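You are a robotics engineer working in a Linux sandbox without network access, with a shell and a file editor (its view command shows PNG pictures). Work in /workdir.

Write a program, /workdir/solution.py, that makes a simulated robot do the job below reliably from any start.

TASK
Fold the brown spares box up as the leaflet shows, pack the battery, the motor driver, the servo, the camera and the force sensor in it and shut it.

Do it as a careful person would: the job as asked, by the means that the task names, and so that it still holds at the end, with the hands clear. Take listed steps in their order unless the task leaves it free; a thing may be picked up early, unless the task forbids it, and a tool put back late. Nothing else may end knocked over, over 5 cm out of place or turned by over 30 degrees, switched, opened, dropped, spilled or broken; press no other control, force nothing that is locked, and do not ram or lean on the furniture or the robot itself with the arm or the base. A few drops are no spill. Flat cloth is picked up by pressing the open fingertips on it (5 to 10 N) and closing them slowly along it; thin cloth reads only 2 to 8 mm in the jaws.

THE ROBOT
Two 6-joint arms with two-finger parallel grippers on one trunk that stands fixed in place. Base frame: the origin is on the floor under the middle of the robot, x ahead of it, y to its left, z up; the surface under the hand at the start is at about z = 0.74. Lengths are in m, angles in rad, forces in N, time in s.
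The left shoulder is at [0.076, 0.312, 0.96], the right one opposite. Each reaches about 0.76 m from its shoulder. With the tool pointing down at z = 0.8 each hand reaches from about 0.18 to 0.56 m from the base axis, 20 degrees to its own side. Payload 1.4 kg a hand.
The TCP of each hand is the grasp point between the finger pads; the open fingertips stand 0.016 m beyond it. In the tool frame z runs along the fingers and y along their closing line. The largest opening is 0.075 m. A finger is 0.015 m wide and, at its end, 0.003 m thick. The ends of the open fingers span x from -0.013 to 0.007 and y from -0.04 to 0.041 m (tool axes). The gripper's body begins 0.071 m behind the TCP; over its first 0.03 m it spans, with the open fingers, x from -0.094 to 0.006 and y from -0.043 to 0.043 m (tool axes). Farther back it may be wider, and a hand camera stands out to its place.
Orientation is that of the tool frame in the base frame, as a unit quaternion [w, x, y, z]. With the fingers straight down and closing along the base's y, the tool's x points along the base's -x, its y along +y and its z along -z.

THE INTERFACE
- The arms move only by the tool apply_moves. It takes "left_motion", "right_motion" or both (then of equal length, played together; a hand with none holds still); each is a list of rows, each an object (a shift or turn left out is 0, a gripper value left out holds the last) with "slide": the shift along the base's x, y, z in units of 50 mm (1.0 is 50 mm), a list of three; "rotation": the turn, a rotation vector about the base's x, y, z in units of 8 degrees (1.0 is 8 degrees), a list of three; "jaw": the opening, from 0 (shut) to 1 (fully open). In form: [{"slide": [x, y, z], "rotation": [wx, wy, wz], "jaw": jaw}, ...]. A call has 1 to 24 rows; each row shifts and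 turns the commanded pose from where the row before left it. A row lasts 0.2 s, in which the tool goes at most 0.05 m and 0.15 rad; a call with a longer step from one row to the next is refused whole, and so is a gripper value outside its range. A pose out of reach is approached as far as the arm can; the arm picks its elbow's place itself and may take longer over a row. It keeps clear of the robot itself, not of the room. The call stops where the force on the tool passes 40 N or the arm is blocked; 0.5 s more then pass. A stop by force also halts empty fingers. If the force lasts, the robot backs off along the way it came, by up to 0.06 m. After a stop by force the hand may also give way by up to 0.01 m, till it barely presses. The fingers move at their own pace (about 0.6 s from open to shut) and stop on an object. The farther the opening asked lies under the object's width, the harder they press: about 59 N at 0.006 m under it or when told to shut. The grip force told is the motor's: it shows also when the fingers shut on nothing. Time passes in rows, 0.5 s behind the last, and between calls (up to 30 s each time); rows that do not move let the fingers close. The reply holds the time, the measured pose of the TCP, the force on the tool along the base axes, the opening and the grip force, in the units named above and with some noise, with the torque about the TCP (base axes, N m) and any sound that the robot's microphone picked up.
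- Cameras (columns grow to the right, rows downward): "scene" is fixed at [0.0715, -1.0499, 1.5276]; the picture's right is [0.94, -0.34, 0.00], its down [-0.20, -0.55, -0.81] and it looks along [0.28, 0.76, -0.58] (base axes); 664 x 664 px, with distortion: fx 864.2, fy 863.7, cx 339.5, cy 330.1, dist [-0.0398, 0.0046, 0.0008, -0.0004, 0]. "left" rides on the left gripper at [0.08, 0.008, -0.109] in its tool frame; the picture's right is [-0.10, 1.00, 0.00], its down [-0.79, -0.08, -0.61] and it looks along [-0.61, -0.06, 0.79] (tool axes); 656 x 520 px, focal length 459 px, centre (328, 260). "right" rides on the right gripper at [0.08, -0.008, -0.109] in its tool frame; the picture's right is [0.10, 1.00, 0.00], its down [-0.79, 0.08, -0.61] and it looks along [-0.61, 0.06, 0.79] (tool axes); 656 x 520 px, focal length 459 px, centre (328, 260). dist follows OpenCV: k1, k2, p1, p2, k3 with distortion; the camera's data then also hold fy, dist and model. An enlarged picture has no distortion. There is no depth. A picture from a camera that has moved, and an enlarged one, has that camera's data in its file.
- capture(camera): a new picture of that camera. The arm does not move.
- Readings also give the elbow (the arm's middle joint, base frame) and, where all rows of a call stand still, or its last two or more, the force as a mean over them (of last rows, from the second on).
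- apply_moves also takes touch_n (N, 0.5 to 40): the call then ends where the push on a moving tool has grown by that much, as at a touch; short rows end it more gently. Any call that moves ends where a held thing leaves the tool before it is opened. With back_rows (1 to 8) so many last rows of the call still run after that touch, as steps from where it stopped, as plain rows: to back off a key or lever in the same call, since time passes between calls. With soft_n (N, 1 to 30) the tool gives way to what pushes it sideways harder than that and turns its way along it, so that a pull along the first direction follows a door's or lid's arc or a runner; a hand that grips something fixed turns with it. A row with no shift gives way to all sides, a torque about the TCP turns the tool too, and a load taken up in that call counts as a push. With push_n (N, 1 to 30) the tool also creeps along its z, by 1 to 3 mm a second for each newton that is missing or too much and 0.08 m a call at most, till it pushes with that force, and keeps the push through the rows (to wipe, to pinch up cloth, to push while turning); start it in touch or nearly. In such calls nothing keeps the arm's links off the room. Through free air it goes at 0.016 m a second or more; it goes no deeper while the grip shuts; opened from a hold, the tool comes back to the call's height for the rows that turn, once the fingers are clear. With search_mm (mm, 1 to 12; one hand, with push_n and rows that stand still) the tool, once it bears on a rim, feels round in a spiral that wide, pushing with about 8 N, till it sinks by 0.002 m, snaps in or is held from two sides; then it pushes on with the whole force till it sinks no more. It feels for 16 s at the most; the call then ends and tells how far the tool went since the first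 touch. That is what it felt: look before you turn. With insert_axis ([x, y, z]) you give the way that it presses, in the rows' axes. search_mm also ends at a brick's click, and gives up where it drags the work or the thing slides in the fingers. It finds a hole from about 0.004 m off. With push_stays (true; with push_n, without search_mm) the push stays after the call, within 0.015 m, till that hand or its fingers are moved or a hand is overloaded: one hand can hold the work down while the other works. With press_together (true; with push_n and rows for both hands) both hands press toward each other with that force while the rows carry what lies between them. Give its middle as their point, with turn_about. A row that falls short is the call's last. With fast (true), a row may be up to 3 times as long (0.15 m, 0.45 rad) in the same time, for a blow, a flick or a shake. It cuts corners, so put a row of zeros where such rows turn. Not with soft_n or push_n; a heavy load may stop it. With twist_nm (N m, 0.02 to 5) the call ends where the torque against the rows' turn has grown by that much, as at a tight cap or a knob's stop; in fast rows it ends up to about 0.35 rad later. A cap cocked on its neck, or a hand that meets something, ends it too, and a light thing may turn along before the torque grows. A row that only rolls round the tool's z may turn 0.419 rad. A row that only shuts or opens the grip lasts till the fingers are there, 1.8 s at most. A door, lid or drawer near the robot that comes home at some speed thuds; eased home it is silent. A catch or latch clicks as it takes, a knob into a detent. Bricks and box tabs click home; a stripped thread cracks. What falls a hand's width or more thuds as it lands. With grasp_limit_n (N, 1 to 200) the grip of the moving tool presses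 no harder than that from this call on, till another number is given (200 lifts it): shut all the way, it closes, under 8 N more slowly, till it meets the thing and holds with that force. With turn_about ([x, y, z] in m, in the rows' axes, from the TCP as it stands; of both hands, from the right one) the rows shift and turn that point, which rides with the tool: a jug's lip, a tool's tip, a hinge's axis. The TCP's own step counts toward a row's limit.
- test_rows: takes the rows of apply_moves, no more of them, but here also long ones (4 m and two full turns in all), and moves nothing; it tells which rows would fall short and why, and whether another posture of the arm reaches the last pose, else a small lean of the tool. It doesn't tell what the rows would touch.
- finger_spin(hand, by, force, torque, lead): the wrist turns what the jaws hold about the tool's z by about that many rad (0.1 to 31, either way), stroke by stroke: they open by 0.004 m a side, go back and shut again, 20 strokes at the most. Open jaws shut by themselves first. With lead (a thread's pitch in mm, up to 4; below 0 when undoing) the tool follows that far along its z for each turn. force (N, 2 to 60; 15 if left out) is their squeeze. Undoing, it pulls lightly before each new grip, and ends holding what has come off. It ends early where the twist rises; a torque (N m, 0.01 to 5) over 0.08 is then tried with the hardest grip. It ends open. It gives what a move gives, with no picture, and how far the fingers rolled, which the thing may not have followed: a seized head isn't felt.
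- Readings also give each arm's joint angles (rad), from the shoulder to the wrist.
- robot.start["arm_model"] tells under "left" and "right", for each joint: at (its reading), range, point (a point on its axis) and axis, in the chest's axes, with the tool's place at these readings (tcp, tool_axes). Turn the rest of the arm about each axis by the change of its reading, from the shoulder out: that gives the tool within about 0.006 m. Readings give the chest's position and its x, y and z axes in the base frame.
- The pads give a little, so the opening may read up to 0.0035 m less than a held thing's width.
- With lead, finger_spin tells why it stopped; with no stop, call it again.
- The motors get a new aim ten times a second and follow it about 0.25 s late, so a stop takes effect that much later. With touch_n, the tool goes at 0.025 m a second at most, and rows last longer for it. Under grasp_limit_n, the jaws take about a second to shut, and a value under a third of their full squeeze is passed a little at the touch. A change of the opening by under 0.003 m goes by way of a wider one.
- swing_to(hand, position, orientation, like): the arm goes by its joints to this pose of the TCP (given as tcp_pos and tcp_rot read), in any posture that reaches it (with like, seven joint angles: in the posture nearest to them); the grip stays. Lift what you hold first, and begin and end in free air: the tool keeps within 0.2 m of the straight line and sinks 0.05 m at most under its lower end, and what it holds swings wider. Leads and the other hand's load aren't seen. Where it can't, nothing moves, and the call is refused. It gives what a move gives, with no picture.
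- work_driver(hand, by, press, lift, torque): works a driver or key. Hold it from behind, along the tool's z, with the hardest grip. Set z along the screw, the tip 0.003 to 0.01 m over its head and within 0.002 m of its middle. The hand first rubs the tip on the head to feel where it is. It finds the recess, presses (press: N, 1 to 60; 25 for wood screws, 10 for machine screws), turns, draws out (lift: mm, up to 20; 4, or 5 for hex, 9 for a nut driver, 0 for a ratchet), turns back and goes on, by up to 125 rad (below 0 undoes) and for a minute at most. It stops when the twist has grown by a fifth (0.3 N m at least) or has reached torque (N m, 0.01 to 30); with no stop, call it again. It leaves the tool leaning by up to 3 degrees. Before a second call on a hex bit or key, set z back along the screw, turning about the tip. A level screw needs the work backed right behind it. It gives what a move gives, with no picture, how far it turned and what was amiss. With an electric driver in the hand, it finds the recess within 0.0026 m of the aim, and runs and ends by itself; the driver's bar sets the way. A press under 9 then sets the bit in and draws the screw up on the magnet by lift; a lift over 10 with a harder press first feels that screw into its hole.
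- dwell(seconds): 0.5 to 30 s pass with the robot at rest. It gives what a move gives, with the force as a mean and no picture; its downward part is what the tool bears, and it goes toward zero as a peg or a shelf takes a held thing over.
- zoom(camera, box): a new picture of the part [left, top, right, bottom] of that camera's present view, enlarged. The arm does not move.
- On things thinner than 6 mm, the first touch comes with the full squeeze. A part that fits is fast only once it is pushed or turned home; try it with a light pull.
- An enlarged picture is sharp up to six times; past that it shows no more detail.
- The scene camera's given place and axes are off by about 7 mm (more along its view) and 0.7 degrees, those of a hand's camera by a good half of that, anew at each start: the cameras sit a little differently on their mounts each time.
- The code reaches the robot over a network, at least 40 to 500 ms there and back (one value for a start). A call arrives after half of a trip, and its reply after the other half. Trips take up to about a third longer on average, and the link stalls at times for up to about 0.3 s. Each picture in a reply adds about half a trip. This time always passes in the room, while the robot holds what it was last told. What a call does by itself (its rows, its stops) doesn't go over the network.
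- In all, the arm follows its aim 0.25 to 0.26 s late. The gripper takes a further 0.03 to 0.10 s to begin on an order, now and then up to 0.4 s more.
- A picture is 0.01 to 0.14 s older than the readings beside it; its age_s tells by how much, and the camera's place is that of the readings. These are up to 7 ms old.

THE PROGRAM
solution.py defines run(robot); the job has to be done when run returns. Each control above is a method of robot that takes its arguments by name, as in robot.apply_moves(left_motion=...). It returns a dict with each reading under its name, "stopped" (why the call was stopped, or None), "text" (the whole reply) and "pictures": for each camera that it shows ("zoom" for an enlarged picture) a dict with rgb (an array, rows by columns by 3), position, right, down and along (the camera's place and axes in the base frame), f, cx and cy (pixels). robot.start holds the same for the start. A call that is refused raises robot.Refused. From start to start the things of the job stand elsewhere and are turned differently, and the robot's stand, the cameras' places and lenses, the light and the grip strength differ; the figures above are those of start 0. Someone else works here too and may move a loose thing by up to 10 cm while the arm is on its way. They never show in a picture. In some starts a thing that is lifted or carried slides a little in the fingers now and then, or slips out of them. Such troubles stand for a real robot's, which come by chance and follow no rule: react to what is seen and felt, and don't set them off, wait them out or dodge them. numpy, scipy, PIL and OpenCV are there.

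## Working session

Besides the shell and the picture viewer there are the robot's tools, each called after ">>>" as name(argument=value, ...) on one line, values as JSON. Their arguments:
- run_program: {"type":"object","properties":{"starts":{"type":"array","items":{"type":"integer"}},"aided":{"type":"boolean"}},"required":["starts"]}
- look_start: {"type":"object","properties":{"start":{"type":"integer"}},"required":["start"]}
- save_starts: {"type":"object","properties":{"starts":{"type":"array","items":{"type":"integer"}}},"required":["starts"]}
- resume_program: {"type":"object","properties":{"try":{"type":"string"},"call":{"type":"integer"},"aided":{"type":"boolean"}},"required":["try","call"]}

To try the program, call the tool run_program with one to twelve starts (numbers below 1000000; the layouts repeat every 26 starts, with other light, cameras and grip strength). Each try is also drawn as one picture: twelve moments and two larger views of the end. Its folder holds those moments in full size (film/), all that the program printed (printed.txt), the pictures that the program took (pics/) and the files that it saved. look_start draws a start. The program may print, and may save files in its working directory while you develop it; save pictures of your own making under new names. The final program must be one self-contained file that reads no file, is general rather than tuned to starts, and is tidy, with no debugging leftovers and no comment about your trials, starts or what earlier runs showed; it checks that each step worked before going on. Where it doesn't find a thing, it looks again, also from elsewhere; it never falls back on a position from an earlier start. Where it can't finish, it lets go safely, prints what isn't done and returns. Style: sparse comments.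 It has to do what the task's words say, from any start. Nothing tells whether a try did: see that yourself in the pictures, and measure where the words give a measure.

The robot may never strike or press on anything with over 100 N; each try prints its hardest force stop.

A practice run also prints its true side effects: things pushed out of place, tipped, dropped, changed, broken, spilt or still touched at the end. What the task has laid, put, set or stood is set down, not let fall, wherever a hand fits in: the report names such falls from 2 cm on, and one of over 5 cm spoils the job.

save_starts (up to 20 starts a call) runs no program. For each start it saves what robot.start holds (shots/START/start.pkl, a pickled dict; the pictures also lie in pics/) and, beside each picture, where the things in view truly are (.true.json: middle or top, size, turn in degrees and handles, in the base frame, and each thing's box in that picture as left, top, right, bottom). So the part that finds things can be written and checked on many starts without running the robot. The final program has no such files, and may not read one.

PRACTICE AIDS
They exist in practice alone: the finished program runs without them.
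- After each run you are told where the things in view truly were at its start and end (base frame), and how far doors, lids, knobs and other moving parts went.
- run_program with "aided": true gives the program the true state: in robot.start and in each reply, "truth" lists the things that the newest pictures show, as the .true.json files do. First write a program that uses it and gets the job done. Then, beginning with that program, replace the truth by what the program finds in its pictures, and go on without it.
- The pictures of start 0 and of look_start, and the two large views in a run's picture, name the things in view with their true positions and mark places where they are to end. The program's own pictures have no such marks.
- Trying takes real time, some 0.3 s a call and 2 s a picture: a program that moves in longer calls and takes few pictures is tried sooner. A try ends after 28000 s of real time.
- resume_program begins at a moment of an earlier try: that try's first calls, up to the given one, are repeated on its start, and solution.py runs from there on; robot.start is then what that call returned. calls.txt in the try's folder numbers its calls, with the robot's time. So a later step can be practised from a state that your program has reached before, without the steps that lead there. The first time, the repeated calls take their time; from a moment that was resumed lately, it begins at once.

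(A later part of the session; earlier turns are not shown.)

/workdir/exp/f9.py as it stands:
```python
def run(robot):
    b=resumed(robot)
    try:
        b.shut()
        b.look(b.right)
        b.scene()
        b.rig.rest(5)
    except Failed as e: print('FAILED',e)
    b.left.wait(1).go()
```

```bash
cd /workdir && wc -l src/*.py exp/rec.py exp/f9.py && cat src/g_fold.py
```

```text
  121 src/a_geom.py
   91 src/b_view.py
  341 src/c_box.py
  267 src/d_arm.py
  202 src/e_bench.py
  435 src/g_fold.py
   81 exp/rec.py
   11 exp/f9.py
 1549 total
# Folding.

BACK = ("back wall", "lid", "flap")


def spot(names, angles, radius, off=0.0):
    """A place on the last of a chain of panels, or off its outer face, in the frame of the first crease."""
    lengths, slopes = [*(PANELS[name].width for name in names[:-1]), radius], np.cumsum(angles)
    return lengths @ cosd(slopes) + off * sind(slopes[-1]), lengths @ sind(slopes) - off * cosd(slopes[-1])


class Stance:
    """A hand with its jaws across a crease. Places are in mm in the crease's frame; a positive lean is inward."""

    def __init__(self, box, arm, name, along, flip, sway):
        self.box, self.arm, self.name, self.along = box, arm, name, -along * np.sign(flip)
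        self.grip = rx(sway) @ rz(flip) @ DOWN
        self.cost = 0.25 * abs(sway) + 0.06 * abs(along)
        self.renew()

    def renew(self):
        self.hinge = self.box.hinge(self.name)
        return self

    def at(self, x, z, lean, beside=0.0):
        return self.hinge @ mm(x, self.along, z) @ ry(-lean) @ mm(beside) @ self.grip


class Folder(Bench):
    def nearer(self, end):
        """The hand on the side of the lid (1) or of the front wall (-1)."""
        return self.left if end * self.box.pose[1, 1] > 0 else self.right

    def stances(self, name, arms, sways):
        places = (14,) if "wall" in name else (0, -25, 25) if "wing" in name else (0, -25, 25, -50, 50)
        stances = [Stance(self.box, arm, name, *rest) for arm in arms for rest in itertools.product(places, (90, -90), sways)]
        return sorted(stances, key=lambda stance: stance.cost)

    def bear(self, arm, newtons):
        """Presses down until the reading shows about that force."""
        (arm if arm.push.any() else arm.press(0.6 * newtons)).go()
        for _ in range(4):
            lack = newtons - arm.force[2]
            if -7 < lack < 4:
                break
            more = np.clip(0.7 * lack - arm.push[2], 0.3 * newtons, 1.5 * newtons) / -arm.push[2]
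            arm.to(arm.goal, speed=0.05, push=more * arm.push).go()

    def standing(self, later=()):
        cloud = np.unique(np.r_[self.box.cloud(), self.box.cloud(later)], axis=0)
        return np.r_[cloud[cloud[:, 2] > TABLE + 0.008], [(0, 0, 0)]]

    def hold_for(self, worker, ways, spots, later=()):
        """Pins the blank with the other hand at one of the spots and returns which way then suits the worker."""
        holder, standing, swept, holds = self.rig.other(worker), self.standing(later), [], []
        for number, (cost, opening, way) in enumerate(ways):
            if len(swept) < 12 and all(self.possible(worker, pose, opening, other=False) for pose in way):
                swept.append((cost, np.concatenate([worker.balls(worker.believed(pose), opening) for pose in way]), number))
        styles = [*((0.2 * abs(lean), 75, ry(lean)) for lean in (0, -15, 15, -30, 30)), (25, 0, rx(20)), (25, 0, rx(-20))]
        for (cost, x, y), yaw, (extra, opening, lean) in itertools.product(spots, range(0, 360, 30), styles):
            place = mm(x, y, 3) @ rz(yaw) @ lean @ DOWN
            pose = self.box.pose @ place
            if all(self.possible(holder, mm(z=z) @ pose, opening + 10, False, standing) for z in (0, 40)):
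                holds.append((cost + extra, holder.balls(holder.believed(pose), opening), place, opening))
        if holder.push.any() and self.possible(holder, holder.goal, holder.opening, False, standing):
            holds.append((-25, holder.balls(holder.believed(holder.goal)), None, None))
        if not swept or not holds:
            raise OutOfReach("the hands cannot both reach the blank")
        (_, one, number), (_, two, place, opening) = min(itertools.product(swept, holds), key=lambda pair: (
            pair[0][0] + pair[1][0] + 2000 * max(0, 0.038 - apart(pair[0][1], pair[1][1]))))
        print('hold', len(swept), len(holds), f'{apart(one, two):.3f}', ways[number][0], opening)
        if place is not None:
            self.let_go(worker)
            self.let_go(holder)
            self.confirm(self.travel(holder.jaw(opening), mm(z=40) @ self.box.pose @ place))
            self.bear(holder.land(self.box.pose @ place), 22)
        return number

    def drag(self, goal):
        """Slides the blank toward the goal under lightly pressed fingertips."""
        box, standing = self.box, self.standing()
        for arm in self.arms:
            self.let_go(arm)
        grips = sorted((100 * (1 - share) + abs(lean) + 0.1 * np.hypot(x, y - 60), share, x, y, yaw, lean) for share, x, y, yaw, lean
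                       in itertools.product((1, 0.5), (0, -45, 45), (0, 60, 120, 200), range(0, 360, 30), (0, -15, 15, -30, 30)))
        for (_, share, x, y, yaw, lean), arm in itertools.product(grips, self.arms):
            grip, end = mm(x, y, 3) @ rz(yaw) @ ry(lean) @ DOWN, blend(box.pose, goal, share)
            poses = [mm(z=z) @ pose @ grip for pose in (box.pose, end) for z in (0, 40)]
            if all(arm.slack(pose) > 6 and self.possible(arm, pose, 75) for pose in poses):
                if self.possible(arm, poses[0], 85, cloud=standing):
                    break
        else:
            raise Failed("the blank is out of reach")
        self.park(self.rig.other(arm)).go()
        self.confirm(self.travel(arm.jaw(75), poses[1]))
        arm.land(box.pose @ grip).press(7).go()
        held, aim, pull = inv(box.pose) @ arm.pose, end @ grip, np.zeros(3)
        self.lost = True
        for _ in range(3):
            off = gap(box.pose @ grip, end @ grip)
            if np.linalg.norm(off[:2]) > 0.005 or abs(off[5]) > 0.04:
                pull += 200 * off[:3] / max(1, np.linalg.norm(off[:3]) / 0.012)
                arm.to(aim, speed=0.08, push=pull + (0, 0, -7)).go()
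                now = arm.pose @ inv(held)
                box.pose = on_table(*now[:2, 3], heading(now))
                aim = nudged(aim, gap(box.pose, end) * (0, 0, 0, 0, 0, 0.8))
        lifted = self.within_reach(arm, mm(z=90) @ box.pose @ grip)
        self.look(arm.to(box.pose @ grip).to(lifted), 0.03, 8)

    def solo(self, name, approach, leaning, leans, opening):
        """For work with one hand: the stance that gets farthest through the leans, and the last lean that it reaches."""
        for arm in self.arms:
            self.let_go(arm)
        best = (-np.inf, None, None)
        for stance in self.stances(name, self.arms, (0, -8, 8, -16, 16)):
            arm = stance.arm
            if best[0] < leans[-1] + 3 - stance.cost and all(self.possible(arm, stance.at(*place), opening) for place in approach):
                reached = list(itertools.takewhile(lambda lean: self.possible(arm, stance.at(*leaning(lean)), opening), leans))
                if reached:
                    ease = min(15, *(arm.slack(stance.at(*place)) for place in (*approach, leaning(reached[-1])))) / 5
                    best = max(best, (reached[-1] - stance.cost + ease, stance, reached[-1]), key=lambda entry: entry[0])
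        _, stance, lean = best
        if stance is None:
            raise OutOfReach(f"the {name} is out of reach")
        print('solo', name, stance.arm.name, stance.along, stance.cost, lean)
        self.confirm(self.travel(stance.arm.jaw(75), stance.at(*approach[0]), stance.at(*leaning(lean))))
        return stance.arm, stance.renew(), lean

    def pry(self, name):
        """Lifts a flat panel's edge: one finger holds the blank down, the other bites the edge, the hand rolls."""
        width = PANELS[name].width
        arm, stance, lean = self.solo(name, [(width - 32, 28, -4)], lambda lean: (width - 70, 1.5, lean, 36), range(2, 39, 4), 75)
        self.bear(arm.land(stance.at(width - 32, 0.5, -3.5)), 23)
        arm.jaw(width + 4).step(stance.at(width - 32, 0, -2)).wait(2).go(grasp_limit_n=15)
        heel, behind = width - 32 - arm.width / 2, arm.width - width
        for roll in np.linspace(0, lean, 7)[1:]:
            span = np.sqrt(width ** 2 - (behind * sind(roll)) ** 2) + behind * cosd(roll)
            arm.step(stance.at(heel, 1 - roll / 9, roll, span / 2)).jaw(width - 10)
        self.box.expect(name, 16, 6)
        arm.wait(2).go()
        arm.press(10).jaw(75).to(stance.at(heel, 1, lean / 2, 37.5), push=arm.push)
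        self.look(arm.to(stance.at(width - 32, 35, 0)).go(grasp_limit_n=200), 0.02, 5)

    def bend(self, name):
        """Shuts the jaws on a pried panel so that it stands between them, and folds it over with the wrist."""
        box, width = self.box, PANELS[name].width

        def edge():
            return width * cosd(box.angle[name]) + 7 * (box.angle[name] > 35), width * sind(box.angle[name])

        def holding(angle, radius=width - 18):
            return radius * cosd(angle), radius * sind(angle), angle - 90

        x, z = edge()
        arm, stance, lean = self.solo(name, [(x + 5, z + 20, -8, -37), (x + 5, 0, -8, -22)], lambda lean: holding(90 + lean), range(5, 36, 5), 40)
        x, z = edge()
        depth = min(z, 18)
        over = [stance.at(*holding(90 + lean * share, width - depth)) for share in (0, 0.5, 1)]
        arm.jaw(45).to(stance.at(x + 5, z + 12, -8, -22)).land(stance.at(x + 5 - depth * sind(8), z - depth, -8, -22))
        arm.jaw(36).to(stance.at(x - depth * sind(8), z - depth, -8, -16), speed=0.12, push=(0, 0, -2))
        for slope, opening in ((35, 30), (48, 22), (60, 15), (72, 9), (84, 4)):
            if slope > box.angle[name]:
                arm.jaw(opening).step(stance.at(width * cosd(slope), width * sind(slope) - depth, 0, 1.5 - opening / 2)).wait(1)
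        box.expect(name, 55, 10)
        arm.jaw(0).to(*over, speed=0.06, push=(0, 0, -3)).wait(2).go()
        arm.to(over[0], stance.at(*holding(82, width - depth)), push=(0, 0, -3)).jaw(4, 1).jaw(8, 1).jaw(12, 1).jaw(75, 2)
        self.look(arm.to(self.within_reach(arm, stance.at(8, width + 35, 0))), 0.025, 6)

    def crease(self, name, angle, seconds):
        """Pins the blank with one finger, draws the other over the standing panel and leans on it with that one."""
        box, width = self.box, PANELS[name].width
        heel = min(4 - width, width * cosd(min(box.angle[name], 72)) - 70)
        most = atand((width - 10) * sind(135), (width - 10) * cosd(135) - heel)
        arm, stance, lean = self.solo(name, [(heel + 4, width + 16, 6, 37.5)], lambda lean: (heel, 1.5, lean, 37 - lean / 2),
                                      np.linspace(12, min(most, 36), 7), 70)

        def astride(opening, roll):
            arm.jaw(opening).step(stance.at(heel, 1.5, roll, opening / 2))

        self.bear(arm.to(stance.at(heel + 4, 20, 6, 37.5)).land(stance.at(heel, 1.5, 6, 37.5)), 20)
        box.expect(name, 0.56 * angle, 10)
        for ear in NAMES:
            if PANELS[ear].parent == name:
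                box.expect(ear, -8, 8)
        span, radius = -heel * sind([130, lean]) / sind(130 - lean)
        way = list(zip(np.linspace(70, span, 8), np.minimum(np.arange(12, 60, 5), lean)))
        for slope in np.linspace(130, angle, int((angle - 120) / 5))[1:]:
            x, z = radius * cosd(slope) - heel, radius * sind(slope)
            way.append((np.hypot(x, z), min(lean, atand(z, x))))
        for step in way:
            astride(*step)
        with contextlib.suppress(Stopped):
            arm.go()
            self.rig.rest(seconds)
        print('held', self.rig.robot.news(), heel, lean)
        arm.press(12)
        for step in (*way[:7:-1], *zip(np.minimum(np.linspace(span, 90, 6)[1:], 75), np.linspace(lean, 4, 5))):
            astride(*step)
        self.look(arm.to(stance.at(heel + 8, 15, 2, 37.5), self.within_reach(arm, stance.at(0, width + 35, 0))), 0.025, 6)

    def fold_ear(self, name, short, seconds):
        """Leads the ear round with one finger until it is that short of its side wall, which the other finger backs."""
        box, end, side = self.box, 1 if "back" in name else -1, PANELS[name].parent
        arm, slope, start = self.nearer(end), box.angle[side], min(box.angle[name], 90) - 36
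        bow = [(42 * cosd(start), 42 * sind(start)), *((35 * cosd(a), 35 * sind(a)) for a in np.linspace(start + 25, 105, 4)), (-26, 30)]

        def place(out, inward, lean, flip, sway, opening=None):
            opening = max(0, inward + 10) if opening is None else opening
            x, z = spot([side], [slope], 29, -inward)
            hinge = box.pose @ mm(y=end * (83.3 + out)) @ inv(box.pose) @ box.hinge(side)
            return opening, hinge @ mm(x, 0, z) @ ry(-lean) @ mm(opening / 2) @ rx(sway) @ rz(flip) @ DOWN

        styles = sorted((0.5 * abs(lean) + 0.3 * abs(sway), slope - 90 + lean, flip, sway)
                        for lean, flip, sway in itertools.product((0, 8, 16, -8), (90, -90), (0, -12, 12, -24, 24)))
        ways = [(cost, 40, [mm(z=z) @ place(*point, *style)[1] for z, point in ((35, bow[0]), (0, bow[0]), (0, bow[-1]), (0, (-28, 0)))])
                for cost, *style in styles]
        _, *style = styles[self.hold_for(arm, ways, [(0.05 * y, x, -end * y) for x in (-35, 0, 35) for y in (30, 115, 160)])]
        (_, low), *round_about = (place(*point, *style) for point in bow)
        self.travel(arm.jaw(0), mm(z=35) @ low).to(low, speed=0.12).go()
        box.expect(name, 92 - short, 8)
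        for (before, last), (opening, pose) in zip([(0, low), *round_about], round_about):
            for share in (0.5, 1):
                arm.jaw(before + share * (opening - before)).step(blend(last, pose, share))
        arm.go()
        arm.jaw(short and short + 8).to(place(-28, short + 2, *style, short + 6)[1]).wait(int(seconds / ROW)).go(grasp_limit_n=12)
        arm.jaw(45).to(round_about[-1][1], round_about[-2][1]).to(self.within_reach(arm, mm(z=50) @ round_about[-3][1]))
        arm.go(grasp_limit_n=200)

    def roll_front(self):
        """Sweeps the front wall up with the back of one finger, bending the wall top well over on the way."""
        box, arm = self.box, self.nearer(-1)
        stances = self.stances("front wall", [arm], (0, -10, 10))
        places = ((100, 0, -42), (-20, 70, -30, 25), (-20, 45, 0), (-5, 15, 12))
        ways = [(stance.cost, 42, [stance.at(*place) for place in places]) for stance in stances]
        stance = stances[self.hold_for(arm, ways, [(abs(x) / 5 + y / 4, x, y) for x in (-30, 0, 30) for y in (42, 55)])]
        x, z = spot(FRONT, [box.angle[name] for name in FRONT], 46)
        self.confirm(self.travel(arm.jaw(75), stance.renew().at(x - 25, z + 40, -20)))
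        stance.renew()
        now = [box.angle[name] for name in FRONT]
        for name, angle in zip(FRONT, (45, 40, 40)):
            box.expect(name, angle, 10)
        x, z = spot(FRONT, now, 46)
        start = (x + 5, max(z - 14, -0.5)) if sum(now) < 67 else spot(FRONT, now, 26, 12)
        arm.jaw(0).to(stance.at(start[0] + 8, max(z, start[1]) + 15, -42)).land(stance.at(*start, -42)).go()
        for angles in [now] * int(sum(now) < 40) + [(0, 25, 20), (8, 38, 24)]:
            x, z = spot(FRONT, np.maximum(angles, now), 46)
            if now[0] < 20:
                arm.to(stance.at(x - 9, max(z - 14, 0), -42), speed=0.05).go()
        for *angles, lean, opening in ((18, 48, 25, -28, 0), (26, 72, 26, -15, 20), (32, 92, 26, -8, 40),
                                       (55, 62, 20, -14, 42), (78, 50, 15, -22, 42)):
            if angles[0] > now[0]:
                push = -2 * stance.hinge[:3, :3] @ (cosd(angles[0]), 0, sind(angles[0]))
                arm.jaw(opening).to(stance.at(*spot(FRONT, np.maximum(angles, now), 24, 3), lean, opening / 2), speed=0.06, push=push).go()
        self.tuck_front(stance)

    def tuck_front(self, stance):
        """Works the inner wall down over the ears, easing off to let them slip forward, until the tabs click home."""
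        arm, clicks, outward, last = stance.arm, self.rig.clicks, stance.hinge[:3, 0], 0
        for _ in range(15):
            z = (inv(stance.hinge) @ arm.pose)[2, 3] * 1000
            dip = np.degrees(np.arcsin(np.clip((51 - z) / 36, -1, 1)))
            if dip > 35:
                break
            if z > last - 1:
                arm.jaw(42).to(stance.at(3, 42, -28, -21), speed=0.08, push=-2 * outward).go()
                last = np.inf
            else:
                opening, last = 9 + 34 * cosd(dip + 14), z
                arm.jaw(opening).to(stance.at(3, min(z - 11, 40), 0, -opening / 2), speed=0.04, push=(0, 0, -5)).go()
        else:
            raise Stopped("the inner wall sticks on the ears")
        arm.jaw(22).to(stance.at(0, 20, 3, -11), speed=0.03, push=(0, 0, -3)).go()
        arm.jaw(0).to(stance.at(-8.5, 15, 6, 6), speed=0.03).wait(2).go(grasp_limit_n=15)
        for lean, opening in ((10, 0), (17, 0), (4, 15), (4, 0), (20, 0), (0, 18), (0, 0), (24, 0)):
            if self.rig.clicks < clicks + 2:
                pose = stance.at(-8, 12 if lean > 5 else 22, lean, (5 + 20 * sind(lean)) / cosd(lean))
                arm.jaw(opening).to(pose, push=(0, 0, -8 * (lean > 5))).wait(1).go(grasp_limit_n=200)
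        if self.rig.clicks > clicks:
            self.box.lock()
        arm.jaw(30).to(stance.at(-3.5, 18, 0)).wait(1).jaw(75).to(stance.at(-20, 24, 0))
        arm.to(self.within_reach(arm, stance.at(-15, 95, 0))).go()
        self.let_go(self.rig.other(arm))
        self.park(self.rig.other(arm))
        self.look(arm)

    def raise_back(self):
        """Swings the back wall up by the flap, keeping the lid taut so that only the lower crease gives."""
        box, arm = self.box, self.nearer(1)

        def on_flap():
            now = [box.angle[name] for name in BACK]
            lean = np.clip(sum(now) - 90, -20, 15)
            return *spot(BACK, (*now[:2], lean + 90 - sum(now[:2])), 20), lean

        def raised(angle):
            lean = min(angle, angle / 10 + 18) - 20
            return *spot(BACK, (angle, 4, lean + 86 - angle), 20 + angle / 40), lean

        stances = self.stances("back wall", [arm], (0, -10, 10, -20, 20, -30, 30))
        ways = [(stance.cost, 20, [stance.at(*place) for place in (on_flap(), raised(50), raised(75), raised(93))]) for stance in stances]
        spots = [(abs(x) / 5 - y / 4, x, y) for x in (-30, 0, 30) for y in (0, -18, -36)]
        stance = stances[self.hold_for(arm, ways, spots, {"back wall": 90, "lid": 8, "flap": 10})]
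        self.confirm(self.travel(arm.jaw(75), mm(z=45) @ stance.renew().at(*on_flap())))
        arm.jaw(50).to(stance.renew().at(*on_flap()), speed=0.1).jaw(0, 3).go()
        angles = np.arange(93, box.angle["back wall"] + box.angle["lid"] + 3, -12)[::-1]
        for name, angle in zip(BACK, (36, 0, 37)):
            box.expect(name, angle, 8)
        for angle in angles:
            arm.to(stance.at(*raised(angle)), speed=0.09, push=4 * stance.hinge[:3, :3] @ (cosd(angle), 0, sind(angle))).go()
        self.rig.rest(1)
        arm.to(*(stance.at(*raised(angle)) for angle in (78, 60)), stance.at(*on_flap())).jaw(75, 3).go()
        arm.to(self.within_reach(arm, mm(z=50) @ arm.goal)).go()
        self.let_go(self.rig.other(arm))

    def shut(self):
        """One hand stops the box and tucks the flap in; the other brings the lid over and backs the back wall."""
        box, now = self.box, [self.box.angle[name] for name in BACK]
        coming = [(*spot(BACK[:2], now[:2], radius, off), -45) for radius, off in ((170, 35), (55, 14))]
        pushing = [(opening, (*spot(BACK[:2], np.maximum(angles, now[:2]), 53 + angles[1] / 10, 3), -45, opening / 2))
                   for *angles, opening in ((50, 4, 20), (70, 8, 45), (90, 12, 62), (90, 32, 62), (90, 48, 62))]

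        def at_edge(lid, flap, off=0):
            x, z = spot(BACK, (87, lid, flap), 40)
            return off - 168 - x, z - 9, min(0, 20 - 0.42 * flap)

        def on_face(lid, flap, off=3):
            x, z = spot(BACK, (87, lid, flap), 22, off)
            return -173 - x, z, -38

        def stance_for(name, arm, places, opening):
            for stance in self.stances(name, [arm], (0, -10, 10, -20, 20)):
                if all(self.possible(arm, stance.at(*place), opening) for place in places):
                    return stance
            raise OutOfReach("the lid is out of reach")

        front = stance_for("front wall", self.nearer(-1), [(5, 0, -42), at_edge(65, 40), at_edge(72, 113), (-28, 48, -15)], 0)
        back = stance_for("back wall", self.nearer(1), [*coming, pushing[-1][1], (-3, 35, -16, -31)], 62)
        stop, arm, forward = front.arm, back.arm, front.hinge[:3, 0]
        self.travel(arm.jaw(0), back.at(*coming[0])).go()
        self.confirm(self.travel(stop.jaw(75), front.at(10, 90, -25)))
        front.renew(), back.renew()
        self.bear(stop.jaw(0).to(front.at(25, 40, -42)).land(front.at(5, -0.5, -42)), 16)
        for name, angle, doubt in (("back wall", 86, 2), ("lid", 71, 5), ("flap", now[2], 4)):
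            box.expect(name, angle, doubt)
        arm.to(back.at(*coming[1])).go()
        for opening, place in pushing:
            arm.jaw(opening).to(back.at(*place), speed=0.06, push=2 * forward).go()
        arm.to(back.at(-2, 36, -38, -31), speed=0.05, push=2 * forward).go()
        arm.to(back.at(-2, 35, -15, -31), speed=0.05, push=2 * forward + (0, 0, -3)).wait(3).go()
        arm.to(back.at(-1, 35, -38, -31), speed=0.05, push=forward + (0, 0, -2)).go()
        self.look(stop.to(front.at(14, 10, -42), front.at(48, 45, -30), front.at(40, 130, -25)))
        for attempt in range(5):
            self.scene()
            front.renew(), back.renew()
            lid, flap = box.angle["lid"] + box.angle["back wall"] - 87, box.angle["flap"]
            if flap < 54:
                stop.to(front.at(*at_edge(lid, flap, 14))).go()
                for *angles, newtons in ((lid, flap, 0), ((lid + 72) / 2, (flap + 80) / 2, 1.5), (72, 85, 3), (72, 110, 4), (71, 135, 5)):
                    arm.to(arm.goal, push=(1 + newtons / 3) * forward + (0, 0, -2))
                    stop.to(front.at(*at_edge(*angles)), speed=0.05, push=-newtons * forward).go()
                arm.wait(5).to(arm.goal, push=forward + (0, 0, -2))
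                stop.wait(4).to(front.at(*at_edge(72, 85, 5)), front.at(*at_edge(70, 55, 10)), front.at(*on_face(lid, 60, 14))).go()
                flap = 62
            stop.to(front.at(*on_face(lid, flap, 12))).go()
            for *angles, newtons in ((lid + 1, flap, 0), (72, 88, 3), (72, 116, 5), (82 + attempt / 2, 114, 5)):
                arm.to(arm.goal, push=(1 + newtons / 3) * forward + (0, 0, -2))
                stop.to(front.at(*on_face(*angles)), speed=0.05, push=-newtons * forward).go()
            arm.to(arm.goal, push=forward + (0, 0, -2))
            box.expect("lid", 78, 6), box.expect("flap", 85, 20)
            self.look(stop.to(front.at(25, 60, -38), front.at(40, 110, -25)))
            if box.angle["flap"] > 82 and box.angle["lid"] + box.angle["back wall"] > 163:
                break
        else:
            raise Stopped("the flap would not go in")
        arm.to(back.at(8, 60, -38, -31), back.at(25, 110, -30))
        stop.to(front.at(-28, 105, -15)).to(front.at(-28, 46, -15), speed=0.05, push=(0, 0, -4)).wait(3).go()
        stop.to(front.at(-20, 140, -10)).go()
        box.expect("lid", 91, 4), box.expect("flap", 89, 2)

    def insist(self, complaint, done, step, tries=5, settled=True):
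        """Repeats a step, with the blank at its working place, until it has worked."""
        for attempt in range(tries):
            try:
                if done():
                    return
                if settled:
                    self.settle()
                step(attempt)
            except Stopped:
                self.back_off()
            except OutOfReach:
                self.drag(shift(-0.01 * (attempt % 3)) @ self.site)
        if not done():
            raise Failed(complaint)

    def settle(self):
        def placed():
            self.measured()
            off = gap(self.box.pose, self.site)
            return abs(off[0]) < 0.028 and abs(off[1]) < 0.035 and abs(off[5]) < 0.15

        self.insist("the blank would not slide into place", placed, lambda attempt: self.drag(self.site), 8, False)

    def raise_panel(self, name):
        def step(attempt):
            self.insist(f"the {name} would not lift", lambda: PANELS[name].width * sind(min(self.measured(name), 90)) > 10.5,
                        lambda attempt: self.pry(name), tries=8)
            self.bend(name)

        self.insist(f"the {name} would not rise", lambda: self.measured(name) > 42, step)

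    def stand_up(self, name, least, angle):
        self.raise_panel(name)
        self.insist(f"the {name} would not stay up", lambda: self.measured(name) > least,
                    lambda attempt: self.crease(name, angle + attempt, 2 + attempt))

    def turn_in(self, name):
        least, short = (86, 0) if "back" in name else (55, 26)
        self.insist(f"the {name} would not stay in", lambda: self.box.angle[name] > 45 and self.measured(name) > least,
                    lambda attempt: self.fold_ear(name, short, 1.5 + attempt))

    def fold_tray(self):
        for name in ("right side", "left side"):
            self.stand_up(name, 71, 140)
        for name in (*FRONT_EARS, "right back ear", "left back ear"):
            self.turn_in(name)
        self.insist("the inner wall's tabs would not go home", lambda: self.box.locked, lambda attempt: self.roll_front(), tries=2)

    def fold_lid(self):
        for name in ("left wing", "right wing"):
            self.stand_up(name, 89, 175)
        self.raise_panel("flap")
        self.insist("the back wall would not rise", lambda: self.measured("back wall") > 32, lambda attempt: self.raise_back(), tries=2)
```

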